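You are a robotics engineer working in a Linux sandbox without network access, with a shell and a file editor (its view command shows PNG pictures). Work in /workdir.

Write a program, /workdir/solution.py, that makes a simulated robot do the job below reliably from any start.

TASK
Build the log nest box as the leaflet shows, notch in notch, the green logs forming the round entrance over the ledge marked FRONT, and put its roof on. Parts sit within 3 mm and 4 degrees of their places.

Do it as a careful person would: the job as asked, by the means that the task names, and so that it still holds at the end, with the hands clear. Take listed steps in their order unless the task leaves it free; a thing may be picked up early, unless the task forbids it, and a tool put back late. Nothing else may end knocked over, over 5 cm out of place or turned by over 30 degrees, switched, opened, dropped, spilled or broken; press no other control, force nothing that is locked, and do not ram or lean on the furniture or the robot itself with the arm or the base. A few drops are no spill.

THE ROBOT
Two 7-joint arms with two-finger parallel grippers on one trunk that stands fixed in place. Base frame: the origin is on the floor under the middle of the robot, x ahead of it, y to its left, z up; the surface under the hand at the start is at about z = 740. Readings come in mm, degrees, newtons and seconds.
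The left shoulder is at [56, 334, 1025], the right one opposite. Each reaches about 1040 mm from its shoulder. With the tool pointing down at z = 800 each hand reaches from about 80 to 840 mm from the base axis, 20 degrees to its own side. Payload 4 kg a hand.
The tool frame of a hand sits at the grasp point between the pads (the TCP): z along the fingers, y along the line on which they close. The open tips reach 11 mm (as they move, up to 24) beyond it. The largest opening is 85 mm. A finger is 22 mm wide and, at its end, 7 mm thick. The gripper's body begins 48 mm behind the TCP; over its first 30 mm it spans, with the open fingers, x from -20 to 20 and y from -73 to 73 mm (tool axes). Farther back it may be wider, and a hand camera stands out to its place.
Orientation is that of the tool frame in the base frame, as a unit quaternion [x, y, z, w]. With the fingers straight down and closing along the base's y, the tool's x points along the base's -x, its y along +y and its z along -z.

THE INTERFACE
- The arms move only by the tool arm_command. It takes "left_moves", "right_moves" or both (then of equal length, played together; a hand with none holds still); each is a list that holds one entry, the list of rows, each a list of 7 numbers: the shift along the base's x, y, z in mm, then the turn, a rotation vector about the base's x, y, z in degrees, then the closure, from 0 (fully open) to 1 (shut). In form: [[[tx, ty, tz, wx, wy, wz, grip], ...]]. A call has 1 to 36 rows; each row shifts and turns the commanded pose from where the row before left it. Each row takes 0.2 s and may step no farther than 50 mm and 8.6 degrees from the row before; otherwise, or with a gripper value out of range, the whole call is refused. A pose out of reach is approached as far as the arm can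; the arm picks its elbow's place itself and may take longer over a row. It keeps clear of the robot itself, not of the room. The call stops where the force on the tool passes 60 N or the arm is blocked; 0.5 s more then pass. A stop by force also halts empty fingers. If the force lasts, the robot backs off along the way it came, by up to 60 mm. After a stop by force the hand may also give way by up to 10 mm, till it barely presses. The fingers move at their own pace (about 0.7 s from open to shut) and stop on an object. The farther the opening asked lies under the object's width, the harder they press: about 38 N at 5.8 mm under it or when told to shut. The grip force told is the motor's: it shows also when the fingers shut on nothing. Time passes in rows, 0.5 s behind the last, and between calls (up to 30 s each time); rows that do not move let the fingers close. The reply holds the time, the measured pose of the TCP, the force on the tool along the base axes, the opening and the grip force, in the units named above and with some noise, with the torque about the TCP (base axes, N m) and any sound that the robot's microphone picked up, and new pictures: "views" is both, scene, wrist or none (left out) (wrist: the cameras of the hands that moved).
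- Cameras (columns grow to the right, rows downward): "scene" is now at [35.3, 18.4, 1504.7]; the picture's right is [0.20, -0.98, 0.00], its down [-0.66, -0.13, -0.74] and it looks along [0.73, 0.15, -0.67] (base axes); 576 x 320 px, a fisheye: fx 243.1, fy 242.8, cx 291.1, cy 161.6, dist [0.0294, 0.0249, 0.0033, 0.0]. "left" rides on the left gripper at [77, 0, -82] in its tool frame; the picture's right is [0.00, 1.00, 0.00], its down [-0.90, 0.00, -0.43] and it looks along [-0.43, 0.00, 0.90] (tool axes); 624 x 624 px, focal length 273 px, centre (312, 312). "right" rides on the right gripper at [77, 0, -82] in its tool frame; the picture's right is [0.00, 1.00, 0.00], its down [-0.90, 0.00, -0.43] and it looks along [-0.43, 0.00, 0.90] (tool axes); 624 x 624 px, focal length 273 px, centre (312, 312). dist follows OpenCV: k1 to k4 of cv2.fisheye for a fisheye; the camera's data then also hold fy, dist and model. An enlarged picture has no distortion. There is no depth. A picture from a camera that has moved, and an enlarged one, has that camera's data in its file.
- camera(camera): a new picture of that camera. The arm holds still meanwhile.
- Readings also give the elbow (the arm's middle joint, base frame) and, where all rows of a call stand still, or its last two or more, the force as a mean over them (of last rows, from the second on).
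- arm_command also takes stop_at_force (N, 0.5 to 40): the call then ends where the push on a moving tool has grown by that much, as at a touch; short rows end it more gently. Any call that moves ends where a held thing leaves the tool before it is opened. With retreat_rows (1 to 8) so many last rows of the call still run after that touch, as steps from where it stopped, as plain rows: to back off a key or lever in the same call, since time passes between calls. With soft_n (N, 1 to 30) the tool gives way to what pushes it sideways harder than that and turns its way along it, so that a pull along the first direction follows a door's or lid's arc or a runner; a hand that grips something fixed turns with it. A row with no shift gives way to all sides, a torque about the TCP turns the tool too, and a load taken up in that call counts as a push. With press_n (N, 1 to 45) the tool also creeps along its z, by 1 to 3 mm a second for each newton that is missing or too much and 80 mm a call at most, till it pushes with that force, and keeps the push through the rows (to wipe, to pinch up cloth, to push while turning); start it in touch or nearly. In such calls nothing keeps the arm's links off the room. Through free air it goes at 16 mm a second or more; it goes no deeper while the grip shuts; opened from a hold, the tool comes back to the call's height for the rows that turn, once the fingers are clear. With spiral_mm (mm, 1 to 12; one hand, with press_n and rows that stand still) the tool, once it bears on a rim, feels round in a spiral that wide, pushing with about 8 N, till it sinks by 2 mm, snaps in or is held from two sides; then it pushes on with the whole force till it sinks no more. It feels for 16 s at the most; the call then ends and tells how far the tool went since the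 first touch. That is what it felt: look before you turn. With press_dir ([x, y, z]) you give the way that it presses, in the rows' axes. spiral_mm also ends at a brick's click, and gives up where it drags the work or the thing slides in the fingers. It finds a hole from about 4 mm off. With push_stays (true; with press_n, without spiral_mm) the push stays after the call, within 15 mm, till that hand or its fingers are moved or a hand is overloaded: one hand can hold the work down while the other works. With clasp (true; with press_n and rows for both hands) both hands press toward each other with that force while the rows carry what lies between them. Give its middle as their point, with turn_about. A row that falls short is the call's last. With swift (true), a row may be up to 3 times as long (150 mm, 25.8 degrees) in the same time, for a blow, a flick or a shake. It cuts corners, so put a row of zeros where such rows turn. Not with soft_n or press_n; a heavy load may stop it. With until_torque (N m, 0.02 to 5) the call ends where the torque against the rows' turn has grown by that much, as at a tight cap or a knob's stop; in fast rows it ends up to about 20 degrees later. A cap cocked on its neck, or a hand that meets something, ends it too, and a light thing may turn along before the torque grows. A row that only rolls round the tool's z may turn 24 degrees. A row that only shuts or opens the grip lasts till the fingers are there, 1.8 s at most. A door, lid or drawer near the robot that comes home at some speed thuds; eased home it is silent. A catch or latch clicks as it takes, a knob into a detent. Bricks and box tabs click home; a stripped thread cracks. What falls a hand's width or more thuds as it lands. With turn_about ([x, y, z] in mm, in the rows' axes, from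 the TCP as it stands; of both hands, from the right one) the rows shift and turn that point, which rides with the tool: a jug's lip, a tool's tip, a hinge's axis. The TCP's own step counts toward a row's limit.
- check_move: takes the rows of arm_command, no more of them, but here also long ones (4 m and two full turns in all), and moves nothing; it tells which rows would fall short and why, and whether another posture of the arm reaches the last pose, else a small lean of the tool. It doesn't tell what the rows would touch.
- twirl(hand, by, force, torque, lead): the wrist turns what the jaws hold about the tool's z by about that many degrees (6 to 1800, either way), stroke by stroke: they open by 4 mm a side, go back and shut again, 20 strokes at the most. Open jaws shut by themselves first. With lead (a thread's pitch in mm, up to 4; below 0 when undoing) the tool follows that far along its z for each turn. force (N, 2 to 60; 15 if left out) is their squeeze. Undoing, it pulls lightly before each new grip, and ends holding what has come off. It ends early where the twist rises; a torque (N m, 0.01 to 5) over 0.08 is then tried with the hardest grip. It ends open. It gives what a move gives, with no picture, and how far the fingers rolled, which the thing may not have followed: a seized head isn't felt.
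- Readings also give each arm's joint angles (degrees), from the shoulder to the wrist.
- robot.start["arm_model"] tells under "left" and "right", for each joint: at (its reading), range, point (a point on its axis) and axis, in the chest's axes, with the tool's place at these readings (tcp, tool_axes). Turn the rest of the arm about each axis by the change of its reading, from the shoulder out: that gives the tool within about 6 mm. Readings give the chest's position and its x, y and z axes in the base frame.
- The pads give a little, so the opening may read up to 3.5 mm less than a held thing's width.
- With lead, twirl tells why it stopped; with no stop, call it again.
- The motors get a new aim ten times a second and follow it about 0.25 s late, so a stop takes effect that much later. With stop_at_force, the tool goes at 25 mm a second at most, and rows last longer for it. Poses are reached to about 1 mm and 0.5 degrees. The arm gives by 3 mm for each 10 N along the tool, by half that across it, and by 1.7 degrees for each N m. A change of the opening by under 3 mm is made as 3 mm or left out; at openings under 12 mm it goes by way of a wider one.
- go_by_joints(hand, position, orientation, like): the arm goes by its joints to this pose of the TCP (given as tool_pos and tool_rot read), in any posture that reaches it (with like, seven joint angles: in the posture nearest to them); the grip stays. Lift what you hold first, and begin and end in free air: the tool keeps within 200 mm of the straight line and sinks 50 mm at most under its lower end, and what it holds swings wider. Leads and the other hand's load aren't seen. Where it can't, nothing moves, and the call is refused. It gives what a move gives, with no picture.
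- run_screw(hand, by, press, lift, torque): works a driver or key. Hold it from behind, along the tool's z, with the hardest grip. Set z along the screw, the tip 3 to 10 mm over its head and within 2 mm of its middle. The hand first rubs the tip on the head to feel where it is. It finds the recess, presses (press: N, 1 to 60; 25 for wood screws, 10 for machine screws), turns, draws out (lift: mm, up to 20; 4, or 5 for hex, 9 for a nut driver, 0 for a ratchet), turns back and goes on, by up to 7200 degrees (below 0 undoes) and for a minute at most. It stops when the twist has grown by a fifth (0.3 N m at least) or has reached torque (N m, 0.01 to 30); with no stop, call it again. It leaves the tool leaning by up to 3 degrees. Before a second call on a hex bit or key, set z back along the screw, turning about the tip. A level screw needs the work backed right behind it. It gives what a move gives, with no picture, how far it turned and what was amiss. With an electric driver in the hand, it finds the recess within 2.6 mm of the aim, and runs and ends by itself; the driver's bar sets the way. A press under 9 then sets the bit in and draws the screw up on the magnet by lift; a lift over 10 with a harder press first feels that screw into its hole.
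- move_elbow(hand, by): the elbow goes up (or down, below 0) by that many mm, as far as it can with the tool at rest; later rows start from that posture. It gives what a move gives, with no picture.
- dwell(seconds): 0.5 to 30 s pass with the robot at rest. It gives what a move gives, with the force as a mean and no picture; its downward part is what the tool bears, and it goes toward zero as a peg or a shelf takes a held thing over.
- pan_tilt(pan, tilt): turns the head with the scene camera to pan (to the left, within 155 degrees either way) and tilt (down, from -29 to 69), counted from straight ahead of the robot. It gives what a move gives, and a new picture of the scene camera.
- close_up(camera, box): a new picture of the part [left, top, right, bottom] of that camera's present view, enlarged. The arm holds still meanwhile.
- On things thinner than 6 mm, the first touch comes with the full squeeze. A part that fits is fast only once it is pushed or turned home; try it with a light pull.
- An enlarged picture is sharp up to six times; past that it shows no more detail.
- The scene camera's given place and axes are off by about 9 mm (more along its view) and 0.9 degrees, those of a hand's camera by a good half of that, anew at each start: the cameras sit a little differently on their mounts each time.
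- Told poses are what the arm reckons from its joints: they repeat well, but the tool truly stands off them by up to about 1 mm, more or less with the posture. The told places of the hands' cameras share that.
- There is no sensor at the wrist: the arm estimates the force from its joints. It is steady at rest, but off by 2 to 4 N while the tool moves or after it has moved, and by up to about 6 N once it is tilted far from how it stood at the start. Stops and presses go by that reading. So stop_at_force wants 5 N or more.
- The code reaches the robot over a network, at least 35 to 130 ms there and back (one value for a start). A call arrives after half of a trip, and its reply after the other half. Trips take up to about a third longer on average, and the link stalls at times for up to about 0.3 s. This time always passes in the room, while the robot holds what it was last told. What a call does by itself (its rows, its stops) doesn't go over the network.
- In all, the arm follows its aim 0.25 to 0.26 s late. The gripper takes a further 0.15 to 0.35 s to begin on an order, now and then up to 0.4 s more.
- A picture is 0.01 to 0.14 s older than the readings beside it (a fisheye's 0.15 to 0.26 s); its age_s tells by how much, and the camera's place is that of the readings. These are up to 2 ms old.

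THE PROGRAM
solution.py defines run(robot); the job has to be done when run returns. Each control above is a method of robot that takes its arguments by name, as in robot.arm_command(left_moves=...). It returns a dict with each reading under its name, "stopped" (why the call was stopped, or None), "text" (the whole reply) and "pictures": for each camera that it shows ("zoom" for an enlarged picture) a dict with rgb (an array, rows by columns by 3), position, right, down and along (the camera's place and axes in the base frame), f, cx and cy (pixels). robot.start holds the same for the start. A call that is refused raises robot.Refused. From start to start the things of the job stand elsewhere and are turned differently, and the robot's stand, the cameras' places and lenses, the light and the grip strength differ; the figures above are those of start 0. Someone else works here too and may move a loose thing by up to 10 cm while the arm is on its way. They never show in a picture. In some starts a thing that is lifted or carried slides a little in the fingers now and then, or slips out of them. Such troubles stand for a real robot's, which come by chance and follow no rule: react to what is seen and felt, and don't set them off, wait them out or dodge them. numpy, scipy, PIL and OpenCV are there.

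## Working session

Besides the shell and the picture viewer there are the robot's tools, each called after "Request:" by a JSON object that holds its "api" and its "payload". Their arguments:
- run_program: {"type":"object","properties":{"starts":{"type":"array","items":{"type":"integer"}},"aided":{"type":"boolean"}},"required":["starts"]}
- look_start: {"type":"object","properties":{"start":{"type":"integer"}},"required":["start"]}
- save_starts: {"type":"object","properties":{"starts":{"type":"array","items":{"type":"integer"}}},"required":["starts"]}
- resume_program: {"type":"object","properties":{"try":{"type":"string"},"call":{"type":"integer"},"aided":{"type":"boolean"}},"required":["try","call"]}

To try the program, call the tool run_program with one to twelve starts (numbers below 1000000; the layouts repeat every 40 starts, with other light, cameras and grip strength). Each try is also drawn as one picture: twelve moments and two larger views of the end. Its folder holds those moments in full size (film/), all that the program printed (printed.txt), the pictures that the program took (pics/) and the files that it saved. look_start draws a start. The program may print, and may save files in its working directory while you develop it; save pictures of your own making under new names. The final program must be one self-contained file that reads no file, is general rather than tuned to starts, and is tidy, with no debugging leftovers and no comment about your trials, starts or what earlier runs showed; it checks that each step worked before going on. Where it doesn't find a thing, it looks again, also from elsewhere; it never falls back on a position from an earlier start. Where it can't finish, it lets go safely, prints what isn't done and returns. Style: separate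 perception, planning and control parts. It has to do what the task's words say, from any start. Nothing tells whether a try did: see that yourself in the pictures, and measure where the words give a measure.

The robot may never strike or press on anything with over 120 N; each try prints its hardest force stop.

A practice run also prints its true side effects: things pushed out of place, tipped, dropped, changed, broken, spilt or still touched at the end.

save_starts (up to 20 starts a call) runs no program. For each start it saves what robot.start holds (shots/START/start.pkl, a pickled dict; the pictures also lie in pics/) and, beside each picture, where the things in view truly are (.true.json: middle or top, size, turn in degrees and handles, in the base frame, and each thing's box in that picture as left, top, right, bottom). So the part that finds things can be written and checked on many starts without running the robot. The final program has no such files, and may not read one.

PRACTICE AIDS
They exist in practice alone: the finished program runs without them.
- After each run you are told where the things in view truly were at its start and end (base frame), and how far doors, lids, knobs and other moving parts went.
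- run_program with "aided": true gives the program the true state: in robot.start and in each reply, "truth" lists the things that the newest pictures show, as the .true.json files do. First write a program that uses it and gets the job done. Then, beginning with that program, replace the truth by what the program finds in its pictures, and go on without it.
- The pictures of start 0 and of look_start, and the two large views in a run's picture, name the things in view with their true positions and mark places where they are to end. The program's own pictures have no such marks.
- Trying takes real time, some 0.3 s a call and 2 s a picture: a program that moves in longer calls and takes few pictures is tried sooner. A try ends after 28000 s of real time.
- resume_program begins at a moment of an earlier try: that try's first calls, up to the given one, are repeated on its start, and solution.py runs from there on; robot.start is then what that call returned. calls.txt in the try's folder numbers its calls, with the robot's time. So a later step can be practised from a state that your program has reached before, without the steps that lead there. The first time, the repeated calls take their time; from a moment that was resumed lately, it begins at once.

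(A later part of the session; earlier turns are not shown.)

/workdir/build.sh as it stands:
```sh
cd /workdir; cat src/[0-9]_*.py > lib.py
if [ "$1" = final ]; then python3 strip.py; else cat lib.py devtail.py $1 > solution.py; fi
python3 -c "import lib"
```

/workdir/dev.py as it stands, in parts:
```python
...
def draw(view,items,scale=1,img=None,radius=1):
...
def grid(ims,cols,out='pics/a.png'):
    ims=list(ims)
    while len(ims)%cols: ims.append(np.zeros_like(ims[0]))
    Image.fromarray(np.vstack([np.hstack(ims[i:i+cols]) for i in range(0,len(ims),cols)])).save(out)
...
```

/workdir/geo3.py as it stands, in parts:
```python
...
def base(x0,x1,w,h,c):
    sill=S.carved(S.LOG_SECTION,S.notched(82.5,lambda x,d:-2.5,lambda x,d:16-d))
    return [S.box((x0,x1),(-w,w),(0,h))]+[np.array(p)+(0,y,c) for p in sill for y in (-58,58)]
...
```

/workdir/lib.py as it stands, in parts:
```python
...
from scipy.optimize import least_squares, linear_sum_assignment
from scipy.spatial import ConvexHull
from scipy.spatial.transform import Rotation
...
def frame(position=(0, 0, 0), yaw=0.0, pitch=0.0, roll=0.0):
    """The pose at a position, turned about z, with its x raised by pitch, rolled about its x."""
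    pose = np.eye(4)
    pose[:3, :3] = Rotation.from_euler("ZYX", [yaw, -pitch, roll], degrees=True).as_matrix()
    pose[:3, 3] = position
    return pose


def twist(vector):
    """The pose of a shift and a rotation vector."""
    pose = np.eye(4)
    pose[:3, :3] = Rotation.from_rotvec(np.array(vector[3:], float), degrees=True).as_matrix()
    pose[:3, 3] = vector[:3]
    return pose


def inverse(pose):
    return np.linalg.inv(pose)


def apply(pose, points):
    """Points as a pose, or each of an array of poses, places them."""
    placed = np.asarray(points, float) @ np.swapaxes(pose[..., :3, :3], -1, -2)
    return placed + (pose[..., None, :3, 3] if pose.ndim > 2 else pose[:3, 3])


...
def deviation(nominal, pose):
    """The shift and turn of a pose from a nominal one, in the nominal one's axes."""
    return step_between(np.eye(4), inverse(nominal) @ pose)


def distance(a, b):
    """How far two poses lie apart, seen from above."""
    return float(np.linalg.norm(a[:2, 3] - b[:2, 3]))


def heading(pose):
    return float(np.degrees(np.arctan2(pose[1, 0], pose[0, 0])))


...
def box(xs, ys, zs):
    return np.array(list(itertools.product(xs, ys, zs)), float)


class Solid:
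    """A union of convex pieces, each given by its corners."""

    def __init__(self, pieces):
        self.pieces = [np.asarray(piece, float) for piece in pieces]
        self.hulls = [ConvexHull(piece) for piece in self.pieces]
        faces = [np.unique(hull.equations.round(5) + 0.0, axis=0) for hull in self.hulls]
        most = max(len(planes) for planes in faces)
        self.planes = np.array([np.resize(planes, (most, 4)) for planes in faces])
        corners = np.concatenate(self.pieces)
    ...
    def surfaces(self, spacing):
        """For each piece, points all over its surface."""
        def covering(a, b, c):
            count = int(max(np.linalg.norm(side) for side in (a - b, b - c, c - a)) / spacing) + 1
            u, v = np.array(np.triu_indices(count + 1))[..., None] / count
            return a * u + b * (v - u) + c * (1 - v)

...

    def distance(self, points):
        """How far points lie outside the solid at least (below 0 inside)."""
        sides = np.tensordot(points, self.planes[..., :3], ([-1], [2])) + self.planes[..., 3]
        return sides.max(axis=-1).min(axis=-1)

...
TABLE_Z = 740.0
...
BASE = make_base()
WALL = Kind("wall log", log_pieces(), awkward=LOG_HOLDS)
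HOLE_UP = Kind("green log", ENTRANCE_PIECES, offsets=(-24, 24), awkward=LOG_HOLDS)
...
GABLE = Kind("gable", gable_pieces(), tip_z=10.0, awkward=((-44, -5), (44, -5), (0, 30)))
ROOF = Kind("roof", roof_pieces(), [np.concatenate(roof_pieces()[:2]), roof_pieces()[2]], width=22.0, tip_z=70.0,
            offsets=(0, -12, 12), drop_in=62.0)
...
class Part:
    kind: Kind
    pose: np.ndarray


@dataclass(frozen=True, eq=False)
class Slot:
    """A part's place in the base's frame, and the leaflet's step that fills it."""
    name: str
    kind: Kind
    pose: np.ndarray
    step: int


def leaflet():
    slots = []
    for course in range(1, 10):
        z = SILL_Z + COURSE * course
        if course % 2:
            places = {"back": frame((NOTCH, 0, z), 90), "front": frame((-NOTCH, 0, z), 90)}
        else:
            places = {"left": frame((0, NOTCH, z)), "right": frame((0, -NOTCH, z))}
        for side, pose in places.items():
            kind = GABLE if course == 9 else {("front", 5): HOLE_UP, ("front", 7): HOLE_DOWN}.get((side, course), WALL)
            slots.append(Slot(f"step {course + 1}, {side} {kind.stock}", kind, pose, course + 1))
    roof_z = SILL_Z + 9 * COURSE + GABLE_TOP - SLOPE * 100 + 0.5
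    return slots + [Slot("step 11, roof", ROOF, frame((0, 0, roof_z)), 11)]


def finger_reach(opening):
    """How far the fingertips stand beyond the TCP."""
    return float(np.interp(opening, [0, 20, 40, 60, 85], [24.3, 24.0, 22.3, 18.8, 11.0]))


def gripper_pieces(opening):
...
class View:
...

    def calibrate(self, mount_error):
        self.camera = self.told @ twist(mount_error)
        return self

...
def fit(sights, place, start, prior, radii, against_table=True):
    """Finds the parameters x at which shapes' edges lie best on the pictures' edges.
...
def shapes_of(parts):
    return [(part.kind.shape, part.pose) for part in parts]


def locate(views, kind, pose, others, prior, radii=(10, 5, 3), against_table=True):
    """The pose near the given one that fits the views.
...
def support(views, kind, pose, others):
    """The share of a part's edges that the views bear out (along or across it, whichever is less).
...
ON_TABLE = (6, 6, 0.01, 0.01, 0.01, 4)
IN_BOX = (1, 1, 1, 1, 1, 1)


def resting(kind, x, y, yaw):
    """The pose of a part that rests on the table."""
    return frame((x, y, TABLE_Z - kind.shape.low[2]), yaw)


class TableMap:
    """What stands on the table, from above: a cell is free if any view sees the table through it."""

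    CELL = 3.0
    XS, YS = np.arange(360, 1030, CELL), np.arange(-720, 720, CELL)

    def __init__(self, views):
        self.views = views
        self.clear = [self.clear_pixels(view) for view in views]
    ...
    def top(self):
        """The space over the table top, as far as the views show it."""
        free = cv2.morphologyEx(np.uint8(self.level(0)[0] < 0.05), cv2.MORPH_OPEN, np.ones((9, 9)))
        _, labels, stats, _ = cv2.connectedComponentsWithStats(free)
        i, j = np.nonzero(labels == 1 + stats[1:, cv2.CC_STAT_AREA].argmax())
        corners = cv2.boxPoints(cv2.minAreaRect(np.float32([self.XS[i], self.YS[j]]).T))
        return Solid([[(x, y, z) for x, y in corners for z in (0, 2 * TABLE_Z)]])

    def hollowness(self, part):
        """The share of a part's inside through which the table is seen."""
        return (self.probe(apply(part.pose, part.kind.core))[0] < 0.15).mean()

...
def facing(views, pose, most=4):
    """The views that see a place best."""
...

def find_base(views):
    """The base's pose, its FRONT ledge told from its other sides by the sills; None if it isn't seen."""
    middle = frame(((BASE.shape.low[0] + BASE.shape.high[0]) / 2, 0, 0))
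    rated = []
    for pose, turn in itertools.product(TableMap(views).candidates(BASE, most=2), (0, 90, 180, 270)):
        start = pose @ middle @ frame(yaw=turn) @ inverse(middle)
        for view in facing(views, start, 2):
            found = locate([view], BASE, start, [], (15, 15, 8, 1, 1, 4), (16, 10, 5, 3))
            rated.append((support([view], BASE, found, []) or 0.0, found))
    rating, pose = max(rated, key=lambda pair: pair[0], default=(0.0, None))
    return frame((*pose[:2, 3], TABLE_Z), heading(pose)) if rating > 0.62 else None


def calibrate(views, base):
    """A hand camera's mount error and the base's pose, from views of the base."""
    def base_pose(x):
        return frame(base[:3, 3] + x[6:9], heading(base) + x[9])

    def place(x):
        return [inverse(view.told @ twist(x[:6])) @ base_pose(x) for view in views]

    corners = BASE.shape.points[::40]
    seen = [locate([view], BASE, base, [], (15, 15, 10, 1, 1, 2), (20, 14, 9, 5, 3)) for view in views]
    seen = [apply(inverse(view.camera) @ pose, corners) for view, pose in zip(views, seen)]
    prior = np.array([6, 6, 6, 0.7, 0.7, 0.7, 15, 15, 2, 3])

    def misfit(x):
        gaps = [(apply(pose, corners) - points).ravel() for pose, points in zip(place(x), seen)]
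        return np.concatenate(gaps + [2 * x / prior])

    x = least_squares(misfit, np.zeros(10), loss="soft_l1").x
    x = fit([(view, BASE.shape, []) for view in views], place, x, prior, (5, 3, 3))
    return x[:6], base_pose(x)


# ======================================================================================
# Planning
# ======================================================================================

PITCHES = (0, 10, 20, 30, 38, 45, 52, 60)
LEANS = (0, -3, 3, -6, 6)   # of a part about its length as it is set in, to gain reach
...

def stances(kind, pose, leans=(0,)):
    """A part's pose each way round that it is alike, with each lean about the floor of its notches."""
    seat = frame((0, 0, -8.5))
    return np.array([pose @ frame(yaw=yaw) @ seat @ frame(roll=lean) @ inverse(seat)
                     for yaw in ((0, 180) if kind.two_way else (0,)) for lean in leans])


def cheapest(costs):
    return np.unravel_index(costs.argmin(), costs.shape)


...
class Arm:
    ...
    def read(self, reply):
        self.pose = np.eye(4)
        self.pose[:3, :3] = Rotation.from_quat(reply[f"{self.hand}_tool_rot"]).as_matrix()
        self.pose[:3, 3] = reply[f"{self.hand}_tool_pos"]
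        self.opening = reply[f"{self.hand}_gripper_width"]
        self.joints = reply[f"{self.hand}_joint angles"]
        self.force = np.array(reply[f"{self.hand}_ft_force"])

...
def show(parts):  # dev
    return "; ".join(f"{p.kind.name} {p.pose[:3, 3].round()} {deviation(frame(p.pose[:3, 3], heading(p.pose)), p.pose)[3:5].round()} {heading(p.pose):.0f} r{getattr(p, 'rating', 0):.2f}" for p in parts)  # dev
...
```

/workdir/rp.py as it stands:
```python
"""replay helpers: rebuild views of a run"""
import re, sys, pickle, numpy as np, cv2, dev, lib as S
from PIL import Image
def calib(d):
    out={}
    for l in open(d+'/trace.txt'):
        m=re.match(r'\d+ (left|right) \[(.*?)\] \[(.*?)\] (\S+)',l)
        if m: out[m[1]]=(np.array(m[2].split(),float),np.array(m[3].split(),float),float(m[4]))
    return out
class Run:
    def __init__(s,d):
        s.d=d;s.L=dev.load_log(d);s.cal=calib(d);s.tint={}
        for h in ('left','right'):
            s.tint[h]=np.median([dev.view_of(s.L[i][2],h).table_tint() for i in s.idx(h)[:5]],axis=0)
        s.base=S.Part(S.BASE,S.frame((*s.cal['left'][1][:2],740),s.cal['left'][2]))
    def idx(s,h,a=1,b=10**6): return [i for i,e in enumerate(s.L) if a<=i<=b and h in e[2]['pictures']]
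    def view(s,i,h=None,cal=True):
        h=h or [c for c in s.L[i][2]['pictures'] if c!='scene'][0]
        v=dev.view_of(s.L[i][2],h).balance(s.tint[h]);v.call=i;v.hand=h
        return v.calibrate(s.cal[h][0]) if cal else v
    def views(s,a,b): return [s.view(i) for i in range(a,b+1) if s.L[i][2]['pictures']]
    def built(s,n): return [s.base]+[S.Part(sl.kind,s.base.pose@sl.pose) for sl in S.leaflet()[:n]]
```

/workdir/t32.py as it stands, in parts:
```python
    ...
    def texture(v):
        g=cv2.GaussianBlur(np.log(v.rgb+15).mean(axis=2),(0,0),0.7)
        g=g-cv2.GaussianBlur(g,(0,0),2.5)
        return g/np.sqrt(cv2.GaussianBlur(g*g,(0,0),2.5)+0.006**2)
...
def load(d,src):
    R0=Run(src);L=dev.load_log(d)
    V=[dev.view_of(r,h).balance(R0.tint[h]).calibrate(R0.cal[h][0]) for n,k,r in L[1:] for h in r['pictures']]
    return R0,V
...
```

```bash
cd /workdir && cat > sub.py <<'E'
import glob
def _f(f): return glob.glob(f'/workdir/src/{str(f)[0]}_*.py')[0]
def sub(f,a,b):
    f=_f(f);t=open(f).read(); assert t.count(a)==1,(f,a,t.count(a)); open(f,'w').write(t.replace(a,b))
def between(f,a,b,new):
    f=_f(f);t=open(f).read(); i=t.index(a); j=t.index(b,i) if b else len(t); open(f,'w').write(t[:i]+new+t[j:])
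E
python3 - <<'E'
from sub import *
sub(1,'''    """The pose of a shift and a rotation vector."""
    pose = np.eye(4)
    pose[:3, :3] = Rotation.from_rotvec(np.array(vector[3:], float), degrees=True).as_matrix()
    pose[:3, 3] = vector[:3]
    return pose''','''    """The pose of a shift and a rotation vector, or the poses of an array of them."""
    vector = np.array(vector, float)
    pose = np.tile(np.eye(4), (*vector.shape[:-1], 1, 1))
    pose[..., :3, :3] = Rotation.from_rotvec(vector[..., 3:], degrees=True).as_matrix()
    pose[..., :3, 3] = vector[..., :3]
    return pose''')
between(1,'class Solid:','    """A union of convex','''def covering(triangle, spacing):
    """Points all over a triangle."""
    a, b, c = triangle
    count = int(max(np.linalg.norm(side) for side in (a - b, b - c, c - a)) / spacing) + 1
    u, v = np.array(np.triu_indices(count + 1))[..., None] / count
    return a * u + b * (v - u) + c * (1 - v)


def thinned(rows, spacing):
    """One of the rows for each cell of a grid that they fall in."""
    return rows[np.unique(np.round(rows / spacing), axis=0, return_index=True)[1]]


class Solid:
''')
between(1,'        def covering(a, b, c):','    def distance(self, points):','''        faces = [[covering(piece[face], spacing) for face in hull.simplices]
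                 for piece, hull in zip(self.pieces, self.hulls)]
        return [np.concatenate([piece, thinned(np.concatenate(points), spacing / 1.5)])
                for piece, points in zip(self.pieces, faces)]

    @functools.cached_property
    def facets(self):
        """A search tree of points on the outside, and the normals there."""
        faces = [(covering(piece[face], 2.0), plane[:3]) for piece, hull in zip(self.pieces, self.hulls)
                 for face, plane in zip(hull.simplices, hull.equations)]
        rows = np.concatenate([np.hstack([points, np.broadcast_to(normal, points.shape)]) for points, normal in faces])
        rows = thinned(rows, (2, 2, 2, 0.3, 0.3, 0.3))
        rows = rows[self.distance(rows[:, :3] + 0.5 * rows[:, 3:]) > 0.3]
        return KDTree(rows[:, :3]), rows[:, 3:]

''')
sub(0,'import ConvexHull','import ConvexHull, KDTree')

sub(2,'''    kind: Kind
    pose: np.ndarray


@dataclass(frozen''','''    kind: Kind
    pose: np.ndarray

    def at_rest(self):
        """Its pose if it lay level on the table."""
        return resting(self.kind, *self.pose[:2, 3], heading(self.pose))

    def astray(self):
        """Whether it leans or lies on something."""
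        return np.abs(deviation(self.at_rest(), self.pose)).max() > 0.5

    def righted(self):
        """The same part as the kind that it lies nearest to."""
        ways = [self]
        for _ in range(2):
            ways += [Part(kind, pose @ turn) for way in ways for pose in stances(way.kind, way.pose)
                     for kind, turn in way.kind.turns]
        return max(ways, key=lambda way: way.pose[2, 2])


def resting(kind, x, y, yaw):
    """The pose of a part that rests on the table."""
    return frame((x, y, TABLE_Z - kind.shape.low[2]), yaw)


def stances(kind, pose, leans=(0,)):
    """A part's pose each way round that it is alike, with each lean about the floor of its notches."""
    seat = frame((0, 0, -8.5))
    return np.array([pose @ frame(yaw=yaw) @ seat @ frame(roll=lean) @ inverse(seat)
                     for yaw in ((0, 180) if kind.two_way else (0,)) for lean in leans])


@dataclass(frozen''')
between(4,'def stances(','def cheapest','')
between(3,'def resting(','class TableMap','')
sub(3,'IN_BOX = (1, 1, 1, 1, 1, 1)','IN_BOX = (1, 1, 1, 1, 1, 1)\nASTRAY = (3, 2, 2, 6, 2, 2)')

sub(3,'''def find_base(views):''','''def texture(view):
    """A view's fine shading, evened out in contrast."""
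    shade = cv2.GaussianBlur(np.log(view.rgb + np.float32(15)).mean(axis=2), (0, 0), 0.7)
    shade -= cv2.GaussianBlur(shade, (0, 0), 2.5)
    return shade / np.sqrt(cv2.GaussianBlur(shade ** 2, (0, 0), 2.5) + 0.006 ** 2)


def depth_map(view, mates):
    """For each pixel the depth at which its texture recurs in views from a little to the side; nan if unclear."""
    lens = np.array([[view.focal, 0, view.centre[0]], [0, view.focal, view.centre[1]], [0, 0, 1]])
    own, others = texture(view), [(texture(mate), inverse(mate.camera) @ view.camera) for mate in mates]
    nearnesses = np.linspace(1 / 450, 1 / 80, 110)
    costs = np.zeros((*own.shape, len(nearnesses)), np.uint8)
    for (other, relative), (layer, nearness) in itertools.product(others, enumerate(nearnesses)):
        warp = lens @ (relative[:3, :3] + np.outer(relative[:3, 3], (0, 0, nearness))) @ inverse(lens)
        gap = own - cv2.warpPerspective(other, warp, own.shape[::-1], flags=cv2.INTER_LINEAR | cv2.WARP_INVERSE_MAP)
        costs[..., layer] += np.uint8(cv2.GaussianBlur(np.minimum(gap ** 2, 2), (0, 0), 2.2) * 127 / len(mates))
    best = costs.argmin(axis=2).clip(3, len(nearnesses) - 4)
    dip = best[..., None] + np.arange(-3, 4)
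    before, least, after = np.moveaxis(np.float32(np.take_along_axis(costs, dip[..., 2:5], 2)), 2, 0)
    layers = best + ((before - after) / 2 / (before + after - 2 * least).clip(1)).clip(-1, 1)
    np.put_along_axis(costs, dip, 255, 2)
    layers = cv2.filterSpeckles(np.int16(16 * layers * (least < 0.65 * costs.min(axis=2))), 0, 60, 12)[0] / 16
    return np.where(layers > 0, 1 / np.interp(layers, range(len(nearnesses)), nearnesses), np.nan)


class Relief:
    """Points on the parts round a place, from groups of views that were taken side by side."""

    def __init__(self, groups, place, top):
        rows = []
        for view, *mates in groups:
            depth = depth_map(view, mates)
            down, right = np.nonzero(np.isfinite(depth) & (view.warmth > 0.35))
            rays = np.column_stack([(np.column_stack([right, down]) - view.centre) / view.focal, np.ones(len(down))])
            seen = np.column_stack([apply(view.camera, rays * depth[down, right, None]), view.redness[down, right],
                                    np.broadcast_to(view.camera[:3, 3], rays.shape)])
            rows.append(thinned(seen, (3, 3, 3, np.inf, 1, 1, 1)))
        rows = np.concatenate(rows)
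        self.rows = rows[(np.linalg.norm(rows[:, :2] - place[:2, 3], axis=1) < 240) & (rows[:, 2] > TABLE_Z + 3)
                         & (top.distance(rows[:, :3]) < 0)]

    def leave_out(self, part):
        """Forgets the points that lie on a known part."""
        solid = part.kind.shape if part.kind is ROOF else part.kind.bulk
        self.rows = self.rows[solid.distance(apply(inverse(part.pose), self.rows[:, :3])) > 4]

    def of_colour(self, kind, most):
        """A fair sample of the points that have a kind's colour, and how many points each stands for."""
        rows = self.rows[(self.rows[:, 3] < 0.17) == kind.green]
        step = len(rows) // most + 1
        return rows[::step], step

    @staticmethod
    def match(kind, poses, rows, spread):
        """For each pose and point, in the part's frame: the point, its nearest facet, and how well they agree."""
        tree, normals = kind.shape.facets
        points, eyes = apply(inverse(poses), rows[:, :3]), apply(inverse(poses), rows[:, 4:])
        gaps, nearest = tree.query(points, distance_upper_bound=3 * spread)
        nearest %= tree.n
        in_sight = ((eyes - points) * normals[nearest]).sum(axis=-1) > 0
        return points, tree.data[nearest], normals[nearest], np.exp(-0.5 * (gaps / spread) ** 2) * in_sight

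    def area(self, kind, poses):
        """How many of the points a part would account for at each pose."""
        rows, step = self.of_colour(kind, 2000)
        return step * self.match(kind, poses, rows, 2.5)[3].sum(axis=1)

    def candidates(self, kind, count=400):
        """Poses at which a part would account for many of the points: random ones, drawn onto the points."""
        rows, _ = self.of_colour(kind, 400)
        if len(rows) < 100:
            return []
        chance = np.random.default_rng(len(self.rows))
        near = np.linalg.norm(rows[:, :3] - chance.choice(rows[:, :3], count)[:, None], axis=2) < 70
        poses = twist(np.hstack([near @ rows[:, :3] / near.sum(axis=1, keepdims=True),
                                 Rotation.random(count, chance).as_rotvec(degrees=True)]))
        poses = poses @ frame(-kind.core.mean(axis=0))
        for spread in np.geomspace(16, 2.5, 16):
            points, facets, normals, weights = self.match(kind, poses, rows, spread)
            system, pull = np.diag([1, 1, 1, 100, 100, 100.0]), 0
            for way, share in [(normals, 1.0)] + [(np.broadcast_to(unit, points.shape), 0.1) for unit in np.eye(3)]:
                slopes = np.concatenate([way, np.cross(points, way)], axis=2)
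                weighted = np.swapaxes(slopes * share * weights[..., None], 1, 2)
                system = system + weighted @ slopes
                pull = pull + weighted @ ((points - facets) * way).sum(axis=2, keepdims=True)
            poses = poses @ twist(np.linalg.solve(system, pull)[..., 0] * np.repeat([1, np.degrees(1)], 3))
            poses = poses[np.argsort(-weights.sum(axis=1))[:int(0.88 * len(poses))]]
        return poses


def sunk(part, known):
    """The share of a part's inside that would lie in the table or in known parts."""
    core = apply(part.pose, part.kind.core)
    inside = [other.kind.shape.distance(apply(inverse(other.pose), core)) < -2 for other in known
              if distance(other.pose, part.pose) < 250]
    return np.any([core[:, 2] < TABLE_Z - 2, *inside], axis=0).mean()


def rate_strays(relief, table, kind, known):
    """(rating, part) for the ways in which a part of this kind may lie, on the table or not."""
    def merit(part):
        return relief.area(part.kind, part.pose[None])[0] * (1 - 4 * table.hollowness(part) - 4 * sunk(part, known))

    def alike(a, b):
        return np.median(np.abs(a.kind.shape.distance(apply(inverse(a.pose) @ b.pose, b.kind.shape.points)))) < 0.7

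    guesses = []
    for part in sorted((Part(kind, pose) for pose in relief.candidates(kind)), key=merit, reverse=True):
        if len(guesses) < 6 and not any(alike(part, other) for other in guesses):
            guesses.append(part)
    rated = []
    for part in guesses:
        part.pose = locate(table.views, kind, part.pose, known, ASTRAY, (6, 4, 3), against_table=False)
        rated.append((merit(part), support(table.views, kind, part.pose, known) or 0.0, table.hollowness(part), sunk(part, known), part.righted()))
    return rated


def find_base(views):''')
between(3,'def calibrate(',None,'''def calibrate(views, base):
    """A hand camera's mount error and the base's pose, from views of the base; None if too few bear them out."""
    def base_pose(x):
        return frame(base[:3, 3] + x[6:9], heading(base) + x[9])

    def place(x):
        return [inverse(view.told @ twist(x[:6])) @ base_pose(x) for view in clear]

    def misfit(x):
        gaps = [apply(pose, corners) - apply(clear[view], corners) for pose, view in zip(place(x), clear)]
        return np.concatenate([np.ravel(gaps), 2 * x / prior])

    corners, prior = BASE.shape.points[::40], np.array([6, 6, 6, 0.7, 0.7, 0.7, 15, 15, 2, 3])
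    x, clear = np.zeros(10), {}
    for _ in range(2):
        for view in (view.calibrate(x[:6]) for view in views if view not in clear):
            pose = locate([view], BASE, base_pose(x), [], (15, 15, 10, 1, 1, 2), (20, 14, 9, 5, 3))
            if (support([view], BASE, pose, []) or 0.0) > 0.6:
                clear[view] = inverse(view.camera) @ pose
        x = least_squares(misfit, x, loss="soft_l1").x
    if len(clear) < 5:
        return None
    x = fit([(view, BASE.shape, []) for view in clear], place, x, prior, (5, 3, 3))
    return x[:6], base_pose(x)


''')
E
sh build.sh; cat > t34.py <<'E'
from t32 import load
from rp import *
from lib import *
import time
R=Run('runs/012_start57')
V=[R.view(i,cal=False) for i in R.idx('right',1,23)]
b=find_base(V[:5]);m,b=calibrate(V[5:]+facing(V[:5],b,2),b);print(m,b[:3,3])
ims=[]
for d,src,n,pl in (('runs/013_start0','runs/012_start0',10,(664,162)),('runs/014_start50','runs/012_start50',8,(637,53))):
    R0,V=load(d,src);built=R0.built(n);top=Solid([box((410,1000),(-650,650),(0,1500))])
    t=time.time();rel=Relief([V[i:i+3] for i in range(0,15,3)],frame((*pl,0)),top);print(len(rel.rows),time.time()-t)
    for p in built: rel.leave_out(p)
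    T=TableMap(V[::3]);print(len(rel.rows),time.time()-t)
    for k in (WALL,HOLE_UP,GABLE):
      rr=rate_strays(rel,T,k,built)
      for r in rr: print(np.array(r[:4]),show([r[-1]]))
      print(time.time()-t)
      if k is WALL: ims+=[dev.draw(v,[(rr[0][-1].kind.shape,rr[0][-1].pose,shapes_of(built))])[:400,112:512] for v in T.views]
dev.grid(ims,5)
E
python3 t34.py
```

```text
Traceback (most recent call last):
  File "<string>", line 1, in <module>
    import lib
  File "/workdir/lib.py", line 424
    """A hand camera's mount error and the base's pose, from views of the base; None if too few bear them out."""
    ^^^^^^^^^^^^^^^^^^^^^^^^^^^^^^^^^^^^^^^^^^^^^^^^^^^^^^^^^^^^^^^^^^^^^^^^^^^^^^^^^^^^^^^^^^^^^^^^^^^^^^^^^^^^^
IndentationError: expected an indented block after function definition on line 423
Traceback (most recent call last):
  File "/workdir/t34.py", line 1, in <module>
    from t32 import load
  File "/workdir/t32.py", line 1, in <module>
    from rp import *
  File "/workdir/rp.py", line 2, in <module>
    import re, sys, pickle, numpy as np, cv2, dev, lib as S
  File "/workdir/lib.py", line 424
    """A hand camera's mount error and the base's pose, from views of the base; None if too few bear them out."""
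    ^^^^^^^^^^^^^^^^^^^^^^^^^^^^^^^^^^^^^^^^^^^^^^^^^^^^^^^^^^^^^^^^^^^^^^^^^^^^^^^^^^^^^^^^^^^^^^^^^^^^^^^^^^^^^
IndentationError: expected an indented block after function definition on line 423
```

```bash
cd /workdir && git init -q . 2>/dev/null; printf 'runs\nshots\npics\nstart0\n*.pkl\n__pycache__\n' > .gitignore; git --version; cp src/3_perception.py /tmp/broken.py; cp src_ctx3/3_perception.py src/ && python3 - <<'E'
from sub import *
t=open('/tmp/broken.py').read()
cal=t[t.index('def calibrate(views, base)'):]
between(3,'def calibrate(views',None,cal)
between(3,'def resting(','class TableMap','')
sub(3,'IN_BOX = (1, 1, 1, 1, 1, 1)','IN_BOX = (1, 1, 1, 1, 1, 1)\nASTRAY = (3, 2, 2, 6, 2, 2)')
sub(3,'''def find_base(views):''','''def texture(view):
    """A view's fine shading, evened out in contrast."""
    shade = cv2.GaussianBlur(np.log(view.rgb + np.float32(15)).mean(axis=2), (0, 0), 0.7)
    shade -= cv2.GaussianBlur(shade, (0, 0), 2.5)
    return shade / np.sqrt(cv2.GaussianBlur(shade ** 2, (0, 0), 2.5) + 0.006 ** 2)


def depth_map(view, mates):
    """For each pixel the depth at which its texture recurs in views from a little to the side; nan if unclear."""
    lens = np.array([[view.focal, 0, view.centre[0]], [0, view.focal, view.centre[1]], [0, 0, 1]])
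    own, others = texture(view), [(texture(mate), inverse(mate.camera) @ view.camera) for mate in mates]
    nearnesses = np.linspace(1 / 450, 1 / 80, 110)
    costs = np.zeros((*own.shape, len(nearnesses)), np.uint8)
    for (other, relative), (layer, nearness) in itertools.product(others, enumerate(nearnesses)):
        warp = lens @ (relative[:3, :3] + np.outer(relative[:3, 3], (0, 0, nearness))) @ inverse(lens)
        gap = own - cv2.warpPerspective(other, warp, own.shape[::-1], flags=cv2.INTER_LINEAR | cv2.WARP_INVERSE_MAP)
        costs[..., layer] += np.uint8(cv2.GaussianBlur(np.minimum(gap ** 2, 2), (0, 0), 2.2) * 127 / len(mates))
    best = costs.argmin(axis=2).clip(3, len(nearnesses) - 4)
    dip = best[..., None] + np.arange(-3, 4)
    before, least, after = np.moveaxis(np.float32(np.take_along_axis(costs, dip[..., 2:5], 2)), 2, 0)
    layers = best + ((before - after) / 2 / (before + after - 2 * least).clip(1)).clip(-1, 1)
    np.put_along_axis(costs, dip, 255, 2)
    layers = cv2.filterSpeckles(np.int16(16 * layers * (least < 0.65 * costs.min(axis=2))), 0, 60, 12)[0] / 16
    return np.where(layers > 0, 1 / np.interp(layers, range(len(nearnesses)), nearnesses), np.nan)


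class Relief:
    """Points on the parts round a place, from groups of views that were taken side by side."""

    def __init__(self, groups, place, top):
        rows = []
        for view, *mates in groups:
            depth = depth_map(view, mates)
            down, right = np.nonzero(np.isfinite(depth) & (view.warmth > 0.35))
            rays = np.column_stack([(np.column_stack([right, down]) - view.centre) / view.focal, np.ones(len(down))])
            seen = np.column_stack([apply(view.camera, rays * depth[down, right, None]), view.redness[down, right],
                                    np.broadcast_to(view.camera[:3, 3], rays.shape)])
            rows.append(thinned(seen, (3, 3, 3, np.inf, 1, 1, 1)))
        rows = np.concatenate(rows)
        self.rows = rows[(np.linalg.norm(rows[:, :2] - place[:2, 3], axis=1) < 240) & (rows[:, 2] > TABLE_Z + 3)
                         & (top.distance(rows[:, :3]) < 0)]

    def leave_out(self, part):
        """Forgets the points that lie on a known part."""
        solid = part.kind.shape if part.kind is ROOF else part.kind.bulk
        self.rows = self.rows[solid.distance(apply(inverse(part.pose), self.rows[:, :3])) > 4]

    def of_colour(self, kind, most):
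        """A fair sample of the points that have a kind's colour, and how many points each stands for."""
        rows = self.rows[(self.rows[:, 3] < 0.17) == kind.green]
        step = len(rows) // most + 1
        return rows[::step], step

    @staticmethod
    def match(kind, poses, rows, spread):
        """For each pose and point, in the part's frame: the point, its nearest facet, and how well they agree."""
        tree, normals = kind.shape.facets
        points, eyes = apply(inverse(poses), rows[:, :3]), apply(inverse(poses), rows[:, 4:])
        gaps, nearest = tree.query(points, distance_upper_bound=3 * spread)
        nearest %= tree.n
        in_sight = ((eyes - points) * normals[nearest]).sum(axis=-1) > 0
        return points, tree.data[nearest], normals[nearest], np.exp(-0.5 * (gaps / spread) ** 2) * in_sight

    def area(self, kind, poses):
        """How many of the points a part would account for at each pose."""
        rows, step = self.of_colour(kind, 2000)
        return step * self.match(kind, poses, rows, 2.5)[3].sum(axis=1)

    def candidates(self, kind, count=400):
        """Poses at which a part would account for many of the points: random ones, drawn onto the points."""
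        rows, _ = self.of_colour(kind, 400)
        if len(rows) < 100:
            return []
        chance = np.random.default_rng(len(self.rows))
        near = np.linalg.norm(rows[:, :3] - chance.choice(rows[:, :3], count)[:, None], axis=2) < 70
        poses = twist(np.hstack([near @ rows[:, :3] / near.sum(axis=1, keepdims=True),
                                 Rotation.random(count, chance).as_rotvec(degrees=True)]))
        poses = poses @ frame(-kind.core.mean(axis=0))
        for spread in np.geomspace(16, 2.5, 16):
            points, facets, normals, weights = self.match(kind, poses, rows, spread)
            system, pull = np.diag([1, 1, 1, 100, 100, 100.0]), 0
            for way, share in [(normals, 1.0)] + [(np.broadcast_to(unit, points.shape), 0.1) for unit in np.eye(3)]:
                slopes = np.concatenate([way, np.cross(points, way)], axis=2)
                weighted = np.swapaxes(slopes * share * weights[..., None], 1, 2)
                system = system + weighted @ slopes
                pull = pull + weighted @ ((points - facets) * way).sum(axis=2, keepdims=True)
            poses = poses @ twist(np.linalg.solve(system, pull)[..., 0] * np.repeat([1, np.degrees(1)], 3))
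            poses = poses[np.argsort(-weights.sum(axis=1))[:int(0.88 * len(poses))]]
        return poses


def sunk(part, known):
    """The share of a part's inside that would lie in the table or in known parts."""
    core = apply(part.pose, part.kind.core)
    inside = [other.kind.shape.distance(apply(inverse(other.pose), core)) < -2 for other in known
              if distance(other.pose, part.pose) < 250]
    return np.any([core[:, 2] < TABLE_Z - 2, *inside], axis=0).mean()


def rate_strays(relief, table, kind, known):
    """(rating, part) for the ways in which a part of this kind may lie, on the table or not."""
    def merit(part):
        return relief.area(part.kind, part.pose[None])[0] * (1 - 4 * table.hollowness(part) - 4 * sunk(part, known))

    def alike(a, b):
        return np.median(np.abs(a.kind.shape.distance(apply(inverse(a.pose) @ b.pose, b.kind.shape.points)))) < 0.7

    guesses = []
    for part in sorted((Part(kind, pose) for pose in relief.candidates(kind)), key=merit, reverse=True):
        if len(guesses) < 6 and not any(alike(part, other) for other in guesses):
            guesses.append(part)
    rated = []
    for part in guesses:
        part.pose = locate(table.views, kind, part.pose, known, ASTRAY, (6, 4, 3), against_table=False)
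        rated.append((merit(part), support(table.views, kind, part.pose, known) or 0.0, table.hollowness(part), sunk(part, known), part.righted()))
    return rated


def find_base(views):''')
E
sh build.sh;python3 t34.py
```

```text
[ 2.92 -6.93 -9.48 -0.09 -0.62 -0.29] [665.18 -51.52 740.09]
24522 5.85666036605835
5400 5.916175127029419
[1867.32    0.83    0.      0.  ] wall [649. 196. 766.] [ 1. -0.] -1 r0.00
[1864.26    0.83    0.      0.  ] wall [649. 196. 766.] [ 1. -0.] -1 r0.00
[1346.35    0.61    0.      0.03] WALLFLAT [648. 189. 770.] [-21.   0.] 179 r0.00
[1369.76    0.62    0.      0.02] WALLFLAT [649. 189. 771.] [20. -0.] -1 r0.00
[1882.09    0.83    0.      0.  ] wall [649. 196. 766.] [-1.  0.] 179 r0.00
[1906.3     0.81    0.      0.  ] wall [649. 195. 766.] [-3. -0.] -1 r0.00
12.037059545516968
12.068647861480713
[899.67   0.4    0.03   0.01] gable [663. 192. 773.] [26.  2.] -1 r0.00
[776.64   0.4    0.     0.04] GABLEFLAT [662. 187. 779.] [66. 19.] 167 r0.00
[557.2    0.59   0.     0.12] GABLEFLAT [648. 170. 767.] [-2. -0.] -1 r0.00
[510.79   0.59   0.     0.13] GABLEFLAT [648. 170. 766.] [-1.  0.] -1 r0.00
[541.58   0.28   0.11   0.01] gable [615. 194. 765.] [-11.   4.] 179 r0.00
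[413.19   0.56   0.     0.12] GABLEFLAT [648. 170. 768.] [-7. -0.] -1 r0.00
17.018996953964233
30149 5.112016677856445
9188 5.173413991928101
[1855.      0.76    0.      0.  ] wall [630.  70. 764.] [ 1. -6.] -147 r0.00
[1873.66    0.77    0.      0.  ] wall [630.  69. 764.] [ 1. -6.] -147 r0.00
[1881.79    0.77    0.      0.  ] wall [630.  69. 764.] [-2.  6.] 33 r0.00
[1589.69    0.56    0.01    0.  ] wall [631.  66. 765.] [37.  5.] 33 r0.00
[1893.25    0.77    0.      0.  ] wall [630.  69. 764.] [-2.  6.] 33 r0.00
[1582.37    0.54    0.01    0.  ] wall [631.  66. 766.] [-37.  -6.] -147 r0.00
9.915076971054077
[71.74  0.33  0.13  0.  ] up [ 549. -167.  754.] [-8.  1.] 7 r0.00
[70.85  0.28  0.14  0.  ] up [ 549. -165.  757.] [-4.  4.] 6 r0.00
[49.2   0.21  0.17  0.  ] up [ 549. -166.  759.] [11.  4.] 9 r0.00
[48.85  0.27  0.17  0.01] down [ 552. -166.  754.] [-2. -4.] -173 r0.00
[9.64 0.22 0.16 0.08] down [ 549. -167.  753.] [ 8. 10.] 7 r0.00
[18.08  0.18  0.16  0.07] down [ 550. -167.  753.] [7. 8.] 7 r0.00
14.481085538864136
[886.8    0.45   0.02   0.03] GABLEFLAT [625.  60. 765.] [ 68. -15.] -140 r0.00
[798.86   0.4    0.07   0.06] GABLEFLAT [645.  49. 759.] [29.  9.] 39 r0.00
[832.9    0.28   0.04   0.01] gable [619.  57. 760.] [-32.  -4.] -146 r0.00
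[390.26   0.36   0.03   0.09] GABLEFLAT [624.  61. 756.] [ 62. -18.] -140 r0.00
[952.79   0.4    0.09   0.02] GABLEFLAT [645.  47. 766.] [7. 7.] 35 r0.00
[303.62   0.38   0.12   0.04] gable [641.  73. 754.] [33. 10.] 34 r0.00
18.461151599884033bash: git: command not found
```

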